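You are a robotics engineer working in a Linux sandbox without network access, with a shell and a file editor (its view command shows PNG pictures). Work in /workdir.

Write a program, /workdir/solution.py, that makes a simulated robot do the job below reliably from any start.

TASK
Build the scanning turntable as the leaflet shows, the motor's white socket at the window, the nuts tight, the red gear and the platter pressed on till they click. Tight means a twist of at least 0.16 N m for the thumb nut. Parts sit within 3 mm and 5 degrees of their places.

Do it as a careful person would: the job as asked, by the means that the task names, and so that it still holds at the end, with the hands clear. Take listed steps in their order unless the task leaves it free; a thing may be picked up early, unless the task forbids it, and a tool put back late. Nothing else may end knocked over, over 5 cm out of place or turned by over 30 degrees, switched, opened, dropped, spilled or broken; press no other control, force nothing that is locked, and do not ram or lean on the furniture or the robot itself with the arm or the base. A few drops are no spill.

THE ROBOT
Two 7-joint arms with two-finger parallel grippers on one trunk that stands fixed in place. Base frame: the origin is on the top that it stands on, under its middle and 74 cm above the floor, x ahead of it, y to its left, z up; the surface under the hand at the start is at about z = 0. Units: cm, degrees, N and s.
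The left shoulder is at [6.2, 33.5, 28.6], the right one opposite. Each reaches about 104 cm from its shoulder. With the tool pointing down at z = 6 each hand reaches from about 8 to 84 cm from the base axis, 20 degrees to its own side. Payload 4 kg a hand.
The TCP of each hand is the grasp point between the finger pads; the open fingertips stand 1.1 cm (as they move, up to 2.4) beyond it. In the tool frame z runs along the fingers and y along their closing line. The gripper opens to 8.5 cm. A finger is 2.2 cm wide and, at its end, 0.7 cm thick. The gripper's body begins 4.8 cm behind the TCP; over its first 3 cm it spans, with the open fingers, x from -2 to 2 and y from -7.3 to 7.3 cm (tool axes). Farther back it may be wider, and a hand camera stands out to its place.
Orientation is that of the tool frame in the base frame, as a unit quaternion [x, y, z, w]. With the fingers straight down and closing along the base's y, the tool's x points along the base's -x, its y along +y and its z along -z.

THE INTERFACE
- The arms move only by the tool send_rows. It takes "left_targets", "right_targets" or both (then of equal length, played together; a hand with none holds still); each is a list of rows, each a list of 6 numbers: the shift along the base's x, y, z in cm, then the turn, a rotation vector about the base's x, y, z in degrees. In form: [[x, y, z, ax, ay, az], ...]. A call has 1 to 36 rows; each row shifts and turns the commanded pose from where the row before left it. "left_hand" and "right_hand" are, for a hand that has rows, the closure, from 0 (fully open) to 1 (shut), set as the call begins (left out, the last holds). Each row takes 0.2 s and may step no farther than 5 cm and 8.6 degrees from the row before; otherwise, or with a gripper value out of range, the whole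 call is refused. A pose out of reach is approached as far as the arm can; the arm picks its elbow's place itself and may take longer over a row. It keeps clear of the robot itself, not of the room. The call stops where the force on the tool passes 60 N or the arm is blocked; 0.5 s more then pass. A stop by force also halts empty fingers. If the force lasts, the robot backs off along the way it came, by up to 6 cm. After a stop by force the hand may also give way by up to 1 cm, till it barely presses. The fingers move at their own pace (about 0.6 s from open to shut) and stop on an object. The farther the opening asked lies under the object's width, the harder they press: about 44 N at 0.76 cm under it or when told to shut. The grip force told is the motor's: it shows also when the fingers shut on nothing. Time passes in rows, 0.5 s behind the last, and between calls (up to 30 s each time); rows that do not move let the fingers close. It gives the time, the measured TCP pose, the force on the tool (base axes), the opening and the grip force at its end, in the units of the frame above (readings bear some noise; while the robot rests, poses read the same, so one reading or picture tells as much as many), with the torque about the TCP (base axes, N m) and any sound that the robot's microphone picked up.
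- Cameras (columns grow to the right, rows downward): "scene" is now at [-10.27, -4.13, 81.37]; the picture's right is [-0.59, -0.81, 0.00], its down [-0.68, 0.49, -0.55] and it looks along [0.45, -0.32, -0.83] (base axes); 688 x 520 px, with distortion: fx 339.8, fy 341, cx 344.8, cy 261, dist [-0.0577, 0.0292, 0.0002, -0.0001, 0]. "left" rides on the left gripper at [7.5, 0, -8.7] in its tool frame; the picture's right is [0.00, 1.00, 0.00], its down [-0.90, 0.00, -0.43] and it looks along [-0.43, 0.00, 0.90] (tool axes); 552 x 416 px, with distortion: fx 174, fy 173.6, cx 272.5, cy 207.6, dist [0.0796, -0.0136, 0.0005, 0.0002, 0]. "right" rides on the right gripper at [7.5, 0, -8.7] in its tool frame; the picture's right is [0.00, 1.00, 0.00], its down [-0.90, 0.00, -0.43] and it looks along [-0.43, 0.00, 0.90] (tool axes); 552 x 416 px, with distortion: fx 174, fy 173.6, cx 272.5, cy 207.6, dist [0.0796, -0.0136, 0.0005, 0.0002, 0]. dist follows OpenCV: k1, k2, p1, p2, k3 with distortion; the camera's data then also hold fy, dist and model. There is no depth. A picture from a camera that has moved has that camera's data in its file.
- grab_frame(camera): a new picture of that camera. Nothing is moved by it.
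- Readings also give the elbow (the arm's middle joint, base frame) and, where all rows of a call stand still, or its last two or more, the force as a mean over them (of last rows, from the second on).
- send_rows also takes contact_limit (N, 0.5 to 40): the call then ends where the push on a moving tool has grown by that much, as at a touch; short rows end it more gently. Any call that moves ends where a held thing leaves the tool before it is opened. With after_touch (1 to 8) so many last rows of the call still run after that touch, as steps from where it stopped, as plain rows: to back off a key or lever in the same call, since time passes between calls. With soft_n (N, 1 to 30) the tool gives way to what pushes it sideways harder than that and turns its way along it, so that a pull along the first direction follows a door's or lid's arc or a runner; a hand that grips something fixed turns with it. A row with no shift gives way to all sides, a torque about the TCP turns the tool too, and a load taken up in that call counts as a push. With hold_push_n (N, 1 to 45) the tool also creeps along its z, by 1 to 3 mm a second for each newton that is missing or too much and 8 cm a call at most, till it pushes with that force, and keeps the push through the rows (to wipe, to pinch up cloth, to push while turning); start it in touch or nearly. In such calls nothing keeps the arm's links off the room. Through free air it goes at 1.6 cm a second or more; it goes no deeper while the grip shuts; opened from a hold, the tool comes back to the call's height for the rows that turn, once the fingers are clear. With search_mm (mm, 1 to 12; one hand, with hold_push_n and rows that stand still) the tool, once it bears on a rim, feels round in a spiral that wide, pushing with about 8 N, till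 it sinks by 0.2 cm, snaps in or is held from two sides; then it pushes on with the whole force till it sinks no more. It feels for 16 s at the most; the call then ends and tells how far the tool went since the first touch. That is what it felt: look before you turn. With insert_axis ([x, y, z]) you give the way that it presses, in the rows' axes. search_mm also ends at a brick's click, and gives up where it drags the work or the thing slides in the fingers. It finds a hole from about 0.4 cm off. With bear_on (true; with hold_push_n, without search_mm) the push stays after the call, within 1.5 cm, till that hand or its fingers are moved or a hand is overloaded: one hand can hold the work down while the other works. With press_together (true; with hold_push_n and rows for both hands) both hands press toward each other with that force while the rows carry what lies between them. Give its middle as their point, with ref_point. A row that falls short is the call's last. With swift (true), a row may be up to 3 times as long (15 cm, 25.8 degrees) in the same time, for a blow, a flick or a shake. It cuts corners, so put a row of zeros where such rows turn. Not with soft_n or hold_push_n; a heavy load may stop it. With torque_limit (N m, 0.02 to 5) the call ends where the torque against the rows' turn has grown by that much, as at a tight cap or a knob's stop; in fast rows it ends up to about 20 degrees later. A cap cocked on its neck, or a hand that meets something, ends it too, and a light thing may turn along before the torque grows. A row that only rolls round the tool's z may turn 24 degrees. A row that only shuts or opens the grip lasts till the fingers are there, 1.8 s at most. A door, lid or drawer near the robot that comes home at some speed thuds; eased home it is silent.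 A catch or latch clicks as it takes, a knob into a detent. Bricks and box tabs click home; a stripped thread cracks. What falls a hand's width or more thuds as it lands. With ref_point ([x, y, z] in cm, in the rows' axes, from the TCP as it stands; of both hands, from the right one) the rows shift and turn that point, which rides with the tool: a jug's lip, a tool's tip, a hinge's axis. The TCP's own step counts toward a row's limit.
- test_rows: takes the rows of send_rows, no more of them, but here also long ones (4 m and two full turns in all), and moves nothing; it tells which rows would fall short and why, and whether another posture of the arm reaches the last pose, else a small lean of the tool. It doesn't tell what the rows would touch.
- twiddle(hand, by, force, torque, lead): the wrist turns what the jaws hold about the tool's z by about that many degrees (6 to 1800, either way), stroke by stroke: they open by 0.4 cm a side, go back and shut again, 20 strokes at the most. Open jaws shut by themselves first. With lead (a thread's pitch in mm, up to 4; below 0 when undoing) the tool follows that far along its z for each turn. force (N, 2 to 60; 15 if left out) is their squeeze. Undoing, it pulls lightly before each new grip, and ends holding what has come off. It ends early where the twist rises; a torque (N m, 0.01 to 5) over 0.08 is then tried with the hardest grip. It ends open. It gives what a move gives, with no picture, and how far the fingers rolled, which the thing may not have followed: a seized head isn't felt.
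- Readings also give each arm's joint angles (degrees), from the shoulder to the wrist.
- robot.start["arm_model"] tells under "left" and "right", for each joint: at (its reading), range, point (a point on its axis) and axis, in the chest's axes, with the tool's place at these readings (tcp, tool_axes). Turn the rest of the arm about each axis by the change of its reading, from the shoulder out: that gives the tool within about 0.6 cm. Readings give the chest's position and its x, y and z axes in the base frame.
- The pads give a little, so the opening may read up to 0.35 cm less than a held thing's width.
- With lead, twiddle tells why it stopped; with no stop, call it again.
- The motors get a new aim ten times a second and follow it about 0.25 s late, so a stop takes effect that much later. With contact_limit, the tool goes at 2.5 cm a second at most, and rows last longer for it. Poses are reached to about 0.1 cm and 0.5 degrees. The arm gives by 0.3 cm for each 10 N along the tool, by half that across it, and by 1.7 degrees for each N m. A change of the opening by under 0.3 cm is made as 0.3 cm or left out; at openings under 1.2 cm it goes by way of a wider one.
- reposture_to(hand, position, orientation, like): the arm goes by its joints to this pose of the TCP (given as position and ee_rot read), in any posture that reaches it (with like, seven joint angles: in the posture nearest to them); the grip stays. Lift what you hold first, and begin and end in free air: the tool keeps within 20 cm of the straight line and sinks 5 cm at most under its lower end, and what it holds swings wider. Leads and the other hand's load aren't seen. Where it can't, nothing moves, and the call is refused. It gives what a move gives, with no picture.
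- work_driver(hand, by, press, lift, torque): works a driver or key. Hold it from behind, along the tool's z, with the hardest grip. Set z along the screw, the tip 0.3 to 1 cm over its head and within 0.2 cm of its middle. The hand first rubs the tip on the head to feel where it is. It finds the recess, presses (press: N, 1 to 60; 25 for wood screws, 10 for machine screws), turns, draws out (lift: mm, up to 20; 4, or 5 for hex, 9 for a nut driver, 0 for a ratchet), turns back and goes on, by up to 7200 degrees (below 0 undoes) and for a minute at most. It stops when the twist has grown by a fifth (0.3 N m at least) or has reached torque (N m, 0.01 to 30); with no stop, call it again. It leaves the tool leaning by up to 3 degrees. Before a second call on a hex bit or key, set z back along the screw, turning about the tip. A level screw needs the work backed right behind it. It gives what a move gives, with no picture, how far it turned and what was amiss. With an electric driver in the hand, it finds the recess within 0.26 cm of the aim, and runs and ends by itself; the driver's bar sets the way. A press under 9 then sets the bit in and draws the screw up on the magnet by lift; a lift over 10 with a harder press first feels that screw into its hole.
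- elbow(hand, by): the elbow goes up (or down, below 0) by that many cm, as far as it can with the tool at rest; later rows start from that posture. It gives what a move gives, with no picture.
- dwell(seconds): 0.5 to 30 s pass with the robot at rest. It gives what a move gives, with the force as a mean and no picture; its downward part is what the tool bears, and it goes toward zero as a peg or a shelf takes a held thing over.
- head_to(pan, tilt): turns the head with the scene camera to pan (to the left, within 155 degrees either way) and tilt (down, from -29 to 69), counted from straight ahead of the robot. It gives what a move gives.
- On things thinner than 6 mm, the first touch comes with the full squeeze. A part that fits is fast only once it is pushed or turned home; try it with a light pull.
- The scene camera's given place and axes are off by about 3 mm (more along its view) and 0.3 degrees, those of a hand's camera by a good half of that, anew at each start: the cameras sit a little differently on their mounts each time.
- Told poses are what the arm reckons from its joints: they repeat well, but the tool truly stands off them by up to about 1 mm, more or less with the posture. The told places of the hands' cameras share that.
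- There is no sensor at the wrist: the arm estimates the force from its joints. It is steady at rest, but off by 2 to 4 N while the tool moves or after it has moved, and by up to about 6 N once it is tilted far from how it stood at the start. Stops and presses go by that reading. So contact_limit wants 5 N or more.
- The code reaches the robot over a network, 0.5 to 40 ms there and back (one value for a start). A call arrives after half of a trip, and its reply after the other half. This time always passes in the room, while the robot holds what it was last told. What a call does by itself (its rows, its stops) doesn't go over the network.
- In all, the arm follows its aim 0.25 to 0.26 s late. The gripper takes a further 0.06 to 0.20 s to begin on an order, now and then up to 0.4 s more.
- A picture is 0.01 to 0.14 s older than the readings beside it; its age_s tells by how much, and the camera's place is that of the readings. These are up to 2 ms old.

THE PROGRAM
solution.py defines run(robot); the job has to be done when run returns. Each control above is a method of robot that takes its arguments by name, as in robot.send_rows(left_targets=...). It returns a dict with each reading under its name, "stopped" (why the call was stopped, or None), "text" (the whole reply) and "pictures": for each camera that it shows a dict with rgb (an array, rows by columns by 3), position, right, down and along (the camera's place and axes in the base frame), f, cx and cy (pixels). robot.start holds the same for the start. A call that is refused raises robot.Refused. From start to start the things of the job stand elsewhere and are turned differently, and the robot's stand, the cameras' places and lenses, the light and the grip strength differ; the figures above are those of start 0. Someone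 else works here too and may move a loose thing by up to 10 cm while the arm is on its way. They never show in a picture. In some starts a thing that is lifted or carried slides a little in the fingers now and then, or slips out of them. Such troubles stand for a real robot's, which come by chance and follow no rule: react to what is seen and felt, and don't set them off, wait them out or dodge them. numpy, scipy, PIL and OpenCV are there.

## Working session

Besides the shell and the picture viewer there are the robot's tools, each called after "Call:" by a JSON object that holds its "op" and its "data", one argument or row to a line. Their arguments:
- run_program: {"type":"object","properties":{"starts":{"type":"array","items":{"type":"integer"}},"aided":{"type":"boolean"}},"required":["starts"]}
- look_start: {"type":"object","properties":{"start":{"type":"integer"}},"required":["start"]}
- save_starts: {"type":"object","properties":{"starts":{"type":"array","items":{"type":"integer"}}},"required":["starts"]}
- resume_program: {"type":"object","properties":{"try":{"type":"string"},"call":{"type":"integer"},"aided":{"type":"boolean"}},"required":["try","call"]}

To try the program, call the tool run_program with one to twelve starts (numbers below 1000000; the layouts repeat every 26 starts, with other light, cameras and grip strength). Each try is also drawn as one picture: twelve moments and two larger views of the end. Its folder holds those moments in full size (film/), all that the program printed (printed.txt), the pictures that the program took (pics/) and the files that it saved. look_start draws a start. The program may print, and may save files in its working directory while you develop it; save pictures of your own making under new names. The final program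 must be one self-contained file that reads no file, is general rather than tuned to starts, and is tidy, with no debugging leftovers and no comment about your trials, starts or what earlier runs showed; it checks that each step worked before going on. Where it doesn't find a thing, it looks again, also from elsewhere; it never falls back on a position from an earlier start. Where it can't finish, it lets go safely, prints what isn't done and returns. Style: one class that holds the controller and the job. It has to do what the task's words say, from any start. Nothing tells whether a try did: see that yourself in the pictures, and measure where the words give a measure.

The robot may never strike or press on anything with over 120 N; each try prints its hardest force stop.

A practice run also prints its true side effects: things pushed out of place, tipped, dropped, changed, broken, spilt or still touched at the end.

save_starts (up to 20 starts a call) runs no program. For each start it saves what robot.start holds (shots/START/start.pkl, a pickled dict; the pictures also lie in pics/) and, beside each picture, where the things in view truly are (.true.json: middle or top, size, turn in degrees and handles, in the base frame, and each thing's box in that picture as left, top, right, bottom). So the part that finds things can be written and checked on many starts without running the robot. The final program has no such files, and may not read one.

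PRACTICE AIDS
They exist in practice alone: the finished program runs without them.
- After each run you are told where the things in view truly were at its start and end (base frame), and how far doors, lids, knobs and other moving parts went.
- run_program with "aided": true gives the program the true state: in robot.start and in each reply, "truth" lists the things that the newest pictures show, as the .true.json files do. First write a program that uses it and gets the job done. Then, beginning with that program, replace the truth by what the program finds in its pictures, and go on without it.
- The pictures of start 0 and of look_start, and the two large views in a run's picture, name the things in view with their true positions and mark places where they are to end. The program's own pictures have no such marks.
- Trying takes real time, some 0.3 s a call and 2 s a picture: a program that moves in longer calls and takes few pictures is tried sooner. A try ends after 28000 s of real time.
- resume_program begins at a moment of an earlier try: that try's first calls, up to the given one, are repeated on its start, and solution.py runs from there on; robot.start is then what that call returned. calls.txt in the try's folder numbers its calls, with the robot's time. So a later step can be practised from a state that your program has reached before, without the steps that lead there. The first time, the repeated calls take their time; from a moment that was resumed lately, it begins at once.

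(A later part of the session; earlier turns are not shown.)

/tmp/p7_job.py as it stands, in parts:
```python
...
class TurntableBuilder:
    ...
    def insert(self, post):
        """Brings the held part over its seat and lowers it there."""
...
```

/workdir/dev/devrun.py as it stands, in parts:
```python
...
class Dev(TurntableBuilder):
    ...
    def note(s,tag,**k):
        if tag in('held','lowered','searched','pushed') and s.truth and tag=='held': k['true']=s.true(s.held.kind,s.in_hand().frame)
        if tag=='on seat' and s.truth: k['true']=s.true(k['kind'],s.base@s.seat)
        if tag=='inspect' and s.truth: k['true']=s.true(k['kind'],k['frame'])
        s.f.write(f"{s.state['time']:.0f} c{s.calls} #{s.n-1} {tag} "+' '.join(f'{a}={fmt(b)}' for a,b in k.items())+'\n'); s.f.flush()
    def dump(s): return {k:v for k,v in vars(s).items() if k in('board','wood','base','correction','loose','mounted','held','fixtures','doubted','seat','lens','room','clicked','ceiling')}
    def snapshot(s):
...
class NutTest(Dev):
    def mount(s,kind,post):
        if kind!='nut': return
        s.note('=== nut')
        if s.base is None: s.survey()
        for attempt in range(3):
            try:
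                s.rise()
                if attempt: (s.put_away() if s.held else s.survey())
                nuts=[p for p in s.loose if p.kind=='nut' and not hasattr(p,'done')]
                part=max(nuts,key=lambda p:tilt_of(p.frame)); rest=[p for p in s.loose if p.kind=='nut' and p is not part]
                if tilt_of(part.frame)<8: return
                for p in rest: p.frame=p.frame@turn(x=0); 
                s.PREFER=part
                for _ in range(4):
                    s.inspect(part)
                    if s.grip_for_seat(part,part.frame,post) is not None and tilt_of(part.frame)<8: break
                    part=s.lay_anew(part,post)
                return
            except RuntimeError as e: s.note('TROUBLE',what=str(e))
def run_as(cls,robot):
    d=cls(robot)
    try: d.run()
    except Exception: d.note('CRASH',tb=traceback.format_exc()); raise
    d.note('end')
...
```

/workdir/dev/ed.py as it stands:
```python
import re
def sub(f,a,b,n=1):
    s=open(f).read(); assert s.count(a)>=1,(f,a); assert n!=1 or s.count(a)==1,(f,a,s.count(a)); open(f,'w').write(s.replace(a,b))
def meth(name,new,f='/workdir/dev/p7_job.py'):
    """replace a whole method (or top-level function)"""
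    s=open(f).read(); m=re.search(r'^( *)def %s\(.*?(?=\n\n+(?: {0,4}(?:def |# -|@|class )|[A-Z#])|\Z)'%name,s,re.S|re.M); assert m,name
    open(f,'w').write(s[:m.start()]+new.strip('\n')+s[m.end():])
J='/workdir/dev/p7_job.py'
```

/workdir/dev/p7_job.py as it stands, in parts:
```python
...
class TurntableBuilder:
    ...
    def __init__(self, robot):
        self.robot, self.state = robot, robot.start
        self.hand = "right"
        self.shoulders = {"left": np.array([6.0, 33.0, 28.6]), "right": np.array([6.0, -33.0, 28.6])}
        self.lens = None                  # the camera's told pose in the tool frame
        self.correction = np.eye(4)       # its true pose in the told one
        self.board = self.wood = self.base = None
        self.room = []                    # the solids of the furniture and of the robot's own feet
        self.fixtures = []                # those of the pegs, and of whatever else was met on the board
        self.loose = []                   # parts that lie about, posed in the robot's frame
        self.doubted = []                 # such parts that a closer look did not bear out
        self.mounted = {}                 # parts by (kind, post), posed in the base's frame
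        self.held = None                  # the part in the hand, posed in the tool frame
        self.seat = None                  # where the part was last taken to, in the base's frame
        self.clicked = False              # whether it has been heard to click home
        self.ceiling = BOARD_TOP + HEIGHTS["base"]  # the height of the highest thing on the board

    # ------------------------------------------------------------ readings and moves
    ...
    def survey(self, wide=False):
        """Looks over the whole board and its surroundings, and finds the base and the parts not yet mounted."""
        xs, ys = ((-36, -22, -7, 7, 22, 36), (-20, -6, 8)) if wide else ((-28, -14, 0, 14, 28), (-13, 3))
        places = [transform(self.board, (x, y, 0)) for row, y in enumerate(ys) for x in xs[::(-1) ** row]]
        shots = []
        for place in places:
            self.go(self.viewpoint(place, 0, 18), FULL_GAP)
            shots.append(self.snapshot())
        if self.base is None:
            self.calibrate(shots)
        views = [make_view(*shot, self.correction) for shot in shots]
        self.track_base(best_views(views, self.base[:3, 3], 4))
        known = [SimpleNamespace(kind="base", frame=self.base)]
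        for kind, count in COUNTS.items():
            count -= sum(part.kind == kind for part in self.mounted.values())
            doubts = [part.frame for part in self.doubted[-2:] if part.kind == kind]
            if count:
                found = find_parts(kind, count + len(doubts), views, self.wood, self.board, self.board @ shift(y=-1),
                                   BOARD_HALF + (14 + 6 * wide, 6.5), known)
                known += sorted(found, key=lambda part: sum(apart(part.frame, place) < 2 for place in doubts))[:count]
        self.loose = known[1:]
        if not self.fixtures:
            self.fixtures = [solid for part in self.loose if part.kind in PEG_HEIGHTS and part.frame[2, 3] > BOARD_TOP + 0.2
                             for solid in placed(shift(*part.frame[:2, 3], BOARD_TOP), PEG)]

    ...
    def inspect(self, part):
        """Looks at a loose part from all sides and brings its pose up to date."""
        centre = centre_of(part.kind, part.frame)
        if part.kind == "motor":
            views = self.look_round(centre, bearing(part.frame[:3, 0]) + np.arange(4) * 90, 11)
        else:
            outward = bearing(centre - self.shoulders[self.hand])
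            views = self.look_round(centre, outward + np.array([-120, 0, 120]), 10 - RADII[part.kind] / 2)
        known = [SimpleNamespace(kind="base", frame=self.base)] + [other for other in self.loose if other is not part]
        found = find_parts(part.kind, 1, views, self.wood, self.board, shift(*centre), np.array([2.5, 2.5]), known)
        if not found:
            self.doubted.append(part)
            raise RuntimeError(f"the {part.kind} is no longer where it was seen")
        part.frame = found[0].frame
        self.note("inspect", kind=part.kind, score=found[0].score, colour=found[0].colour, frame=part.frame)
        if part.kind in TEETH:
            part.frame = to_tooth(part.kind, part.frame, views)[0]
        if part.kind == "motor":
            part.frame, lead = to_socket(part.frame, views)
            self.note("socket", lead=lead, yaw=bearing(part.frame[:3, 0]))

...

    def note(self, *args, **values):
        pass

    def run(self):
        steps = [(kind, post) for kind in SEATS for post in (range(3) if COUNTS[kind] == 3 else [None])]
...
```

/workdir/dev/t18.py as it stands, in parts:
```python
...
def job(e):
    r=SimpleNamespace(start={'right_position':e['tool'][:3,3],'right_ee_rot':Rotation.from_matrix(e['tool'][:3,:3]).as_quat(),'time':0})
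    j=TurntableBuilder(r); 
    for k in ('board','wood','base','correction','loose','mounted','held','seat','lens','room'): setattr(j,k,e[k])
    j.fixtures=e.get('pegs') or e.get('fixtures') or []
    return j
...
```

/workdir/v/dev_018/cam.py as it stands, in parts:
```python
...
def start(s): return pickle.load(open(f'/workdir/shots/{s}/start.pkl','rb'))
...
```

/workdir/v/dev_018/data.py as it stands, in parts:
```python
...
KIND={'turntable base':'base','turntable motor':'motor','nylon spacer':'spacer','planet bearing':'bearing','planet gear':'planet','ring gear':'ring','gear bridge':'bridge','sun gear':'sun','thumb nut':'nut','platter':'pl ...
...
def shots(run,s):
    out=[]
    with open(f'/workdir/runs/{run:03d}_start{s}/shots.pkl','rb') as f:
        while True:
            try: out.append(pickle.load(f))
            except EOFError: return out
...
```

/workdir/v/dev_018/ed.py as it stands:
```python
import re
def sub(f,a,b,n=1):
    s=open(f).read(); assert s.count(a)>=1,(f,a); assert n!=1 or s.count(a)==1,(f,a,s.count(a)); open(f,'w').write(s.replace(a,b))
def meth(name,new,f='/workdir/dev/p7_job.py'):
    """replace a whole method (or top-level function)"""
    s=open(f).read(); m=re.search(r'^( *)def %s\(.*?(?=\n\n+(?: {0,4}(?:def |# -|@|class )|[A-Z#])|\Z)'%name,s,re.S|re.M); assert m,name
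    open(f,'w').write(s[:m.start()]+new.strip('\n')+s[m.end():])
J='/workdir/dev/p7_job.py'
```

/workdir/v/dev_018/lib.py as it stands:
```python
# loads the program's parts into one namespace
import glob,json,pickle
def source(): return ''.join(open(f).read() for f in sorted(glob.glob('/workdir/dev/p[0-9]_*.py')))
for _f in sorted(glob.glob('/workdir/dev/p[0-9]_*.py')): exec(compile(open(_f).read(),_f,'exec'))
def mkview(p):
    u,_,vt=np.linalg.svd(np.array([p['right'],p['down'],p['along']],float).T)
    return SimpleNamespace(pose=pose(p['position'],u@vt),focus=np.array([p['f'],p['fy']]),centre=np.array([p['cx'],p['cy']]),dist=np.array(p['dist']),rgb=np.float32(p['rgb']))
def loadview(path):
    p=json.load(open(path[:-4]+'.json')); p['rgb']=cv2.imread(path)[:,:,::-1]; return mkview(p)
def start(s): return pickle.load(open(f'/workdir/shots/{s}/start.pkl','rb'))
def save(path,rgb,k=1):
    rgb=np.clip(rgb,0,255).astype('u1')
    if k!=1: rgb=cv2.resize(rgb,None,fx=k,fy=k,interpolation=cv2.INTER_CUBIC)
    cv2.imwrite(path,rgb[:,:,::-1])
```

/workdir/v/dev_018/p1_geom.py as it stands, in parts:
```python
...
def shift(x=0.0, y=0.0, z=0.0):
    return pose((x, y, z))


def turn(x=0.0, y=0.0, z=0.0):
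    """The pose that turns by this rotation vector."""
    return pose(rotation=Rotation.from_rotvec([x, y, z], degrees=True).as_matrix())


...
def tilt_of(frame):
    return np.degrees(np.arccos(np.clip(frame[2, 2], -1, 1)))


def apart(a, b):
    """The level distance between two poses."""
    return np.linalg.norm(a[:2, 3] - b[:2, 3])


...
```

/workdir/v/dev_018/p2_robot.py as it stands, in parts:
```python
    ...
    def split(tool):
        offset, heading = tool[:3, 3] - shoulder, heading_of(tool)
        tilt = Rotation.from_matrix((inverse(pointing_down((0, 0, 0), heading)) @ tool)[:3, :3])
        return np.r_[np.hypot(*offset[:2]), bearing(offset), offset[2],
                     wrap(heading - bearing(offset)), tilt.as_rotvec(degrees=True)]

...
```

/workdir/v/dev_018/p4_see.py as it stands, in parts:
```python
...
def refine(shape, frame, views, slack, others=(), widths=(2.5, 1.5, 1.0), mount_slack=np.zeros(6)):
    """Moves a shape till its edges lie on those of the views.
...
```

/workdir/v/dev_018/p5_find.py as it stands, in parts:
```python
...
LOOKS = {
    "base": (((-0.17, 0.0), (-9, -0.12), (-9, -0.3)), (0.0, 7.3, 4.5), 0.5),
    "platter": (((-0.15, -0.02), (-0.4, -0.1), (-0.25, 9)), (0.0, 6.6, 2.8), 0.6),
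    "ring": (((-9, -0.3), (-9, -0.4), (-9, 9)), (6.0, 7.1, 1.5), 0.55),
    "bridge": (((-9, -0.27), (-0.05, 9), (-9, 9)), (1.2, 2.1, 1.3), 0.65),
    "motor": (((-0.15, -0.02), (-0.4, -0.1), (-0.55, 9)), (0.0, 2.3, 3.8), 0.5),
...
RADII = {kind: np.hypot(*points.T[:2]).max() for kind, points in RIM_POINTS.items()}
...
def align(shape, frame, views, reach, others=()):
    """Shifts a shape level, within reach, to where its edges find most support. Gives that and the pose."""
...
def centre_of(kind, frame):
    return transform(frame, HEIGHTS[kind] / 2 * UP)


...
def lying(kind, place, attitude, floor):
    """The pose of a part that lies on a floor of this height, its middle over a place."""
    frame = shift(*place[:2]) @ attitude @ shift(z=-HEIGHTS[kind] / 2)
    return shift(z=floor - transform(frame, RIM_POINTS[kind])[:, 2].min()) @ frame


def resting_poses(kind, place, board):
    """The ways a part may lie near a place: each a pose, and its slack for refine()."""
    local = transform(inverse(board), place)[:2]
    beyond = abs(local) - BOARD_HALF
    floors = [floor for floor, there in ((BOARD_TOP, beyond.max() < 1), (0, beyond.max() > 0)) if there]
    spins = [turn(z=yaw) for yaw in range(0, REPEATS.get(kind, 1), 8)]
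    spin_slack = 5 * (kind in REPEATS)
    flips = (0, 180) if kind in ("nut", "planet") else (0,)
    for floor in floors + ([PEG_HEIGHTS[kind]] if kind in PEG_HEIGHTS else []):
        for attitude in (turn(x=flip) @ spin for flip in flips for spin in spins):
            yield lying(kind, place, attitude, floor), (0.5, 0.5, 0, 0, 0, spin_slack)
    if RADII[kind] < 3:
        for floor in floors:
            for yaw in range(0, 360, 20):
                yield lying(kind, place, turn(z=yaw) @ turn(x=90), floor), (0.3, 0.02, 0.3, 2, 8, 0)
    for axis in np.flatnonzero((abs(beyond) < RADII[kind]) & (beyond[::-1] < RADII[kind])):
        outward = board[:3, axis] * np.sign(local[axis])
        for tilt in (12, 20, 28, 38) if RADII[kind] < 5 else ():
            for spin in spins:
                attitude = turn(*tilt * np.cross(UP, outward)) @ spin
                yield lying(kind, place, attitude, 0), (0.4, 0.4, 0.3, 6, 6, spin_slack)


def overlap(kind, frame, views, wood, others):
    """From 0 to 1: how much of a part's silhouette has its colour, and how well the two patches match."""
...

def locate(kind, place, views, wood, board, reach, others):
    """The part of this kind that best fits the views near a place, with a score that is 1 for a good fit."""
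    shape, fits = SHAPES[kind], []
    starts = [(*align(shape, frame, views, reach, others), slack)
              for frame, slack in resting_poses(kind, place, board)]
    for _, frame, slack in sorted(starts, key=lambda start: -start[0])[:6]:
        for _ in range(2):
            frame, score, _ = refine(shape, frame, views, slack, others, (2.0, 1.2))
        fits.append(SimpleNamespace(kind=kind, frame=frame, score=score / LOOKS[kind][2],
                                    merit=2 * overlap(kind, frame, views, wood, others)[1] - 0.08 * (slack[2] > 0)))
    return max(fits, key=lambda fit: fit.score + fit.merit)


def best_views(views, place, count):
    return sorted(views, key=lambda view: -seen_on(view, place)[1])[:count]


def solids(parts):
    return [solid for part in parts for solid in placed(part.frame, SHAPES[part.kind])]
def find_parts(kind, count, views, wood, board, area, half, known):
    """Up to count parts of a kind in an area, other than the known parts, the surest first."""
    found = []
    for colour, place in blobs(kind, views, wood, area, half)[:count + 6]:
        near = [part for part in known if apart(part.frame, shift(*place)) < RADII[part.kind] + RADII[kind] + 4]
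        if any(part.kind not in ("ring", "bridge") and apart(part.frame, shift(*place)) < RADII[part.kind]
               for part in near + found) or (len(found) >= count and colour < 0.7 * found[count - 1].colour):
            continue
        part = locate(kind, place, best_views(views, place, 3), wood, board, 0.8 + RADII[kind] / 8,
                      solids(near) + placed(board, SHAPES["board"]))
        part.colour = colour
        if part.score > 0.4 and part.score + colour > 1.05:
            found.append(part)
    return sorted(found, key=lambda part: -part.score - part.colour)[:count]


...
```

View /tmp/a.png

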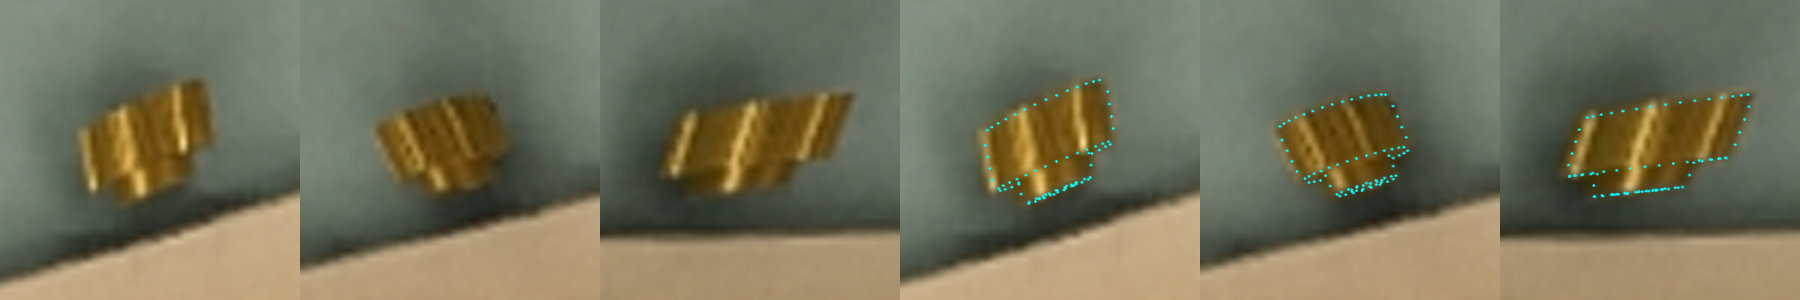

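```bash
cd /workdir/dev; cat > e1.py <<'E'
from ed import *
F='p5_find.py'
meth('locate','''
def locate(kind, place, views, wood, board, reach, others):
    """The part of this kind that best fits the views near a place, with a score that is 1 for a good fit."""
    def rated(score, frame, slack):
        match = overlap(kind, frame, views, wood, others)[1]
        score /= LOOKS[kind][2]
        return SimpleNamespace(kind=kind, frame=frame, slack=slack, score=score, match=match,
                               merit=score + 2 * match - 0.08 * (slack[2] > 0))

    def refined(start):
        frame = refine(SHAPES[kind], start.frame, views, start.slack, others, (2.0, 1.2))[0]
        frame, score, _ = refine(SHAPES[kind], frame, views, start.slack, others, (2.0, 1.2))
        return rated(score, frame, start.slack)

    starts = [rated(*align(SHAPES[kind], frame, views, reach, others), slack)
              for frame, slack in resting_poses(kind, place, board)]
    return max(map(refined, sorted(starts, key=lambda start: -start.merit)[:6]), key=lambda fit: fit.merit)
''',F)
sub(F,'''            for yaw in range(0, 360, 20):
                yield lying(kind, place, turn(z=yaw) @ turn(x=90), floor), (0.3, 0.02, 0.3, 2, 8, 0)
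    for axis in np.flatnonzero((abs(beyond) < RADII[kind]) & (beyond[::-1] < RADII[kind])):''','''            for yaw in range(0, 360, 20):
                yield lying(kind, place, turn(z=yaw) @ turn(x=90), floor), (0.3, 0.02, 0.3, 2, 8, 0)
            for yaw in range(0, 360, 30) if kind == "nut" else ():
                yield lying(kind, place, turn(z=yaw) @ turn(x=40), floor), (0.3, 0.3, 0.2, 4, 6, 0)
    for axis in np.flatnonzero((abs(beyond) < RADII[kind] + 0.7) & (beyond[::-1] < RADII[kind])):''')
E
python e1.py; cat > t19.py <<'E'
from t18 import *
import sys
for a in sys.argv[1:]:
    run,s=map(int,a.split(':')); A=shots(run,s); e=A[14]; j=job(e); it=iter(A[:10]); j.go=lambda *a:None; j.viewpoint=lambda *a:None
    j.snapshot=lambda:(lambda x:(dict(x['pic'],rgb=cv2.imdecode(x['pic']['rgb'],1)),x['tool'],x['gap']))(next(it))
    import lib; C=[]; loc=lib.locate
    def spy(*a): p=loc(*a); C.append(p); return p
    lib.locate=spy; t0=time.time(); j.survey(); lib.locate=loc; dt=time.time()-t0
    T=[t for x in A[:10] for t in x['truth'] or []]; out=[]
    for p in C:
        real=any(p is q for q in j.loose); ts=[t for t in T if KIND[t['name']]==p.kind]
        t=min(ts,key=lambda t:np.linalg.norm(t['centre']-centre_of(p.kind,p.frame))) if ts else None; d=np.linalg.norm(t['centre']-centre_of(p.kind,p.frame)) if t else 9
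        odd=d<3 and (d>.3+.9*(p.kind=='bridge')+.3*(p.kind=='motor') or abs(t['tilt']-tilt_of(p.frame))>5)
        tot=p.score+p.colour+p.match
        if (real and (tot<2.4 or odd)) or (not real and tot>1.5): out.append(f"{'' if real else 'x'}{p.kind[:4]} {p.score:.2f}/{p.colour:.2f}/{p.match:.2f} t{tilt_of(p.frame):.0f}"+(f" ODD d{d:.1f} t{t['tilt']}" if odd else ''))
    print(a,len(j.loose),f'{dt:.0f}s',' | '.join(out),flush=True)
E
python t19.py 18:86 18:92 18:107 18:98 18:78 18:80 18:81 > /tmp/o1 2>&1 & python t19.py 17:52 17:53 17:54 17:55 17:64 17:71 17:72 > /tmp/o2 2>&1; wait; cat /tmp/o1 /tmp/o2
```

```text
18:86 17 28s nut 0.74/0.57/0.91 t90 | xbear 0.63/0.59/0.59 t87 | xspac 0.54/0.72/0.62 t90 | xspac 0.51/0.71/0.74 t0 | xspac 0.46/0.59/0.63 t91
18:92 17 29s nut 0.57/0.58/0.90 t89 | xspac 0.46/0.75/0.67 t90 | xspac 0.62/0.74/0.76 t89 | xspac 0.40/0.63/0.61 t90 | xspac 0.39/0.63/0.63 t90
18:107 17 26s nut 0.74/0.57/0.91 t90 | xspac 0.62/0.72/0.70 t91 | xspac 0.39/0.69/0.62 t90
18:98 17 26s ring 0.97/0.76/0.65 t0 | xbear 0.44/0.60/0.56 t88 | xspac 0.60/0.73/0.51 t90 | xspac 0.48/0.72/0.61 t90 | xspac 0.61/0.61/0.54 t91 | xspac 0.42/0.59/0.62 t89
18:78 17 28s xspac 0.52/0.73/0.67 t90 | xspac 0.69/0.73/0.77 t90 | xspac 0.38/0.63/0.63 t90 | xspac 0.48/0.62/0.63 t91
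18:80 17 24s xspac 0.65/0.76/0.78 t90 | xspac 0.49/0.75/0.72 t90 | xspac 0.39/0.67/0.67 t90 | xspac 0.51/0.57/0.56 t90
18:81 17 27s nut 0.81/0.61/0.91 t90 | spac 0.90/0.80/0.66 t0 | xspac 0.64/0.75/0.73 t91 | xspac 0.33/0.72/0.63 t0 | xspac 0.36/0.62/0.63 t90
17:52 17 29s xnut 0.27/0.61/0.84 t0 | spac 0.94/0.75/0.65 t0 | xspac 0.60/0.74/0.70 t15 | spac 0.90/0.74/0.59 t0 | xspac 0.55/0.72/0.76 t91 | xspac 0.64/0.64/0.77 t21 | xspac 0.67/0.63/0.60 t22
Traceback (most recent call last):
  File "/workdir/dev/t19.py", line 4, in <module>
    run,s=map(int,a.split(':')); A=shots(run,s); e=A[14]; j=job(e); it=iter(A[:10]); j.go=lambda *a:None; j.viewpoint=lambda *a:None
                                   ~~~~~^^^^^^^
  File "/workdir/dev/data.py", line 34, in shots
    with open(f'/workdir/runs/{run:03d}_start{s}/shots.pkl','rb') as f:
         ~~~~^^^^^^^^^^^^^^^^^^^^^^^^^^^^^^^^^^^^^^^^^^^^^^^^^^^^
FileNotFoundError: [Errno 2] No such file or directory: '/workdir/runs/017_start53/shots.pkl'
```

```bash
cd /workdir/dev; cat > e1.py <<'E'
from ed import *
sub(J,'''            self.doubted.append(part)
''','')
sub(J,'''        for _ in range(4):
            self.inspect(part)''','''        self.sought.append(part)
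        for _ in range(4):
            self.inspect(part)''')
sub(J,'''        self.doubted = []                 # such parts that a closer look did not bear out
''','''        self.sought = []                  # those that the hand has gone for in vain since its last grip
''')
sub(J,'''        self.clicked = False

    def let_go''','''        self.clicked, self.sought = False, []

    def let_go''')
sub(J,'''            doubts = [part.frame for part in self.doubted[-2:] if part.kind == kind]
            if count:
                found = find_parts(kind, count + len(doubts), views, self.wood, self.board, self.board @ shift(y=-1),
                                   BOARD_HALF + (14 + 6 * wide, 6.5), known)
                known += sorted(found, key=lambda part: sum(apart(part.frame, place) < 2 for place in doubts))[:count]
''','''            vain = [part.frame for part in self.sought if part.kind == kind]
            if count:
                found = find_parts(kind, count + len(vain) // 2, views, self.wood, self.board, self.board @ shift(y=-1),
                                   BOARD_HALF + (14 + 6 * wide, 6.5), known)
                known += sorted(found, key=lambda part: sum(apart(part.frame, place) < 2 for place in vain) // 2)[:count]
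''')
sub('devrun.py',"'doubted',","'sought',")
E
python e1.py; sed -i "s/t{tilt_of(p.frame):.0f}\"+/t{tilt_of(p.frame):.0f} {transform(inverse(j.board),p.frame[:3,3]).round()[:2]}\"+/; s/tot>1.5/tot>1.85/" t19.py; python t19.py 18:78 18:80 17:52 > /tmp/o1 2>&1 & python t19.py 17:54 17:55 17:64 17:71 17:72 > /tmp/o2 2>&1; wait; cat /tmp/o1 /tmp/o2
```

```text
18:78 17 28s xspac 0.52/0.73/0.67 t90 [31. 13.] | xspac 0.69/0.73/0.77 t90 [22. 13.]
18:80 17 24s xspac 0.65/0.76/0.78 t90 [22. 13.] | xspac 0.49/0.75/0.72 t90 [31. 13.]
17:52 17 28s spac 0.94/0.75/0.65 t0 [12. -4.] | xspac 0.60/0.74/0.70 t15 [28. 14.] | spac 0.90/0.74/0.59 t0 [12.  1.] | xspac 0.55/0.72/0.76 t91 [21. 14.] | xspac 0.64/0.64/0.77 t21 [23. 14.] | xspac 0.67/0.63/0.60 t22 [26. 14.]
17:54 17 30s spac 0.79/0.82/0.72 t0 [11. -1.] | xspac 0.58/0.76/0.78 t89 [21. 12.] | xspac 0.53/0.75/0.68 t91 [30. 12.]
17:55 17 31s nut 0.82/0.60/0.91 t89 [  1. -15.] | xbear 0.69/0.57/0.68 t95 [24. 12.] | xspac 0.61/0.76/0.75 t89 [22. 11.]
17:64 17 29s ring 0.99/0.76/0.64 t0 [-27.  -6.] | xspac 0.86/0.90/0.74 t0 [11.  0.] | spac 1.06/0.74/0.41 t14 [30. 13.]
17:71 17 25s ring 0.96/0.74/0.66 t0 [-25.  -7.] | nut 1.03/0.60/0.74 t27 [ -7. -15.] | xspac 0.63/0.75/0.74 t92 [22. 12.] | xspac 0.55/0.74/0.59 t89 [32. 11.]
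17:72 17 29s ring 0.99/0.66/0.59 t0 [-25.  -6.] | sun 0.85/0.83/0.67 t0 [-13.  -7.] | xbear 0.60/0.64/0.64 t3 [31. 14.] | xspac 0.61/0.75/0.68 t19 [32. 13.] | xspac 0.59/0.72/0.62 t90 [22. 13.] | xspac 0.94/0.59/0.45 t40 [26. 13.]
```

```bash
cd /workdir/dev; cat > e1.py <<'E'
from ed import *
F='p5_find.py'
sub(F,'''        if part.score > 0.4 and part.score + colour > 1.05:
            found.append(part)
    return sorted(found, key=lambda part: -part.score - part.colour)[:count]''','''        if part.score > 0.4 and part.score + colour + part.match > 1.7:
            found.append(part)
    return sorted(found, key=lambda part: -part.score - part.colour - part.match)[:count]''')
E
python e1.py; cat > build.py <<'E'
# writes the self-contained program: the parts, without the development notes
import re,sys,glob
s=''.join(open(f).read() for f in sorted(glob.glob('/workdir/dev/p[0-9]_*.py')))
s=s.replace('''    def note(self, *args, **values):
        pass

''','')
s=re.sub(r'^ *self\.note\(.*\n','',s,flags=re.M)
assert 'note(' not in s; compile(s,'solution.py','exec')
open(sys.argv[1] if len(sys.argv)>1 else '/workdir/solution.py','w').write(s); print(len(s.split('\n')),'lines')
E
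python build.py /tmp/final.py; python reg.py 18:78 17:64 17:71 2>&1 | tail -12 | cut -c1-200; cat > ../solution.py <<'E'
import sys; sys.path.insert(0,'/workdir/dev')
import devrun
def run(robot):
    devrun.run_as(devrun.Dev,robot)
E
```

```text
1554 lines
18 78 17 found; 12 inspected;
17 64 17 found; 0 inspected;
17 71 17 found; 12 inspected;
```

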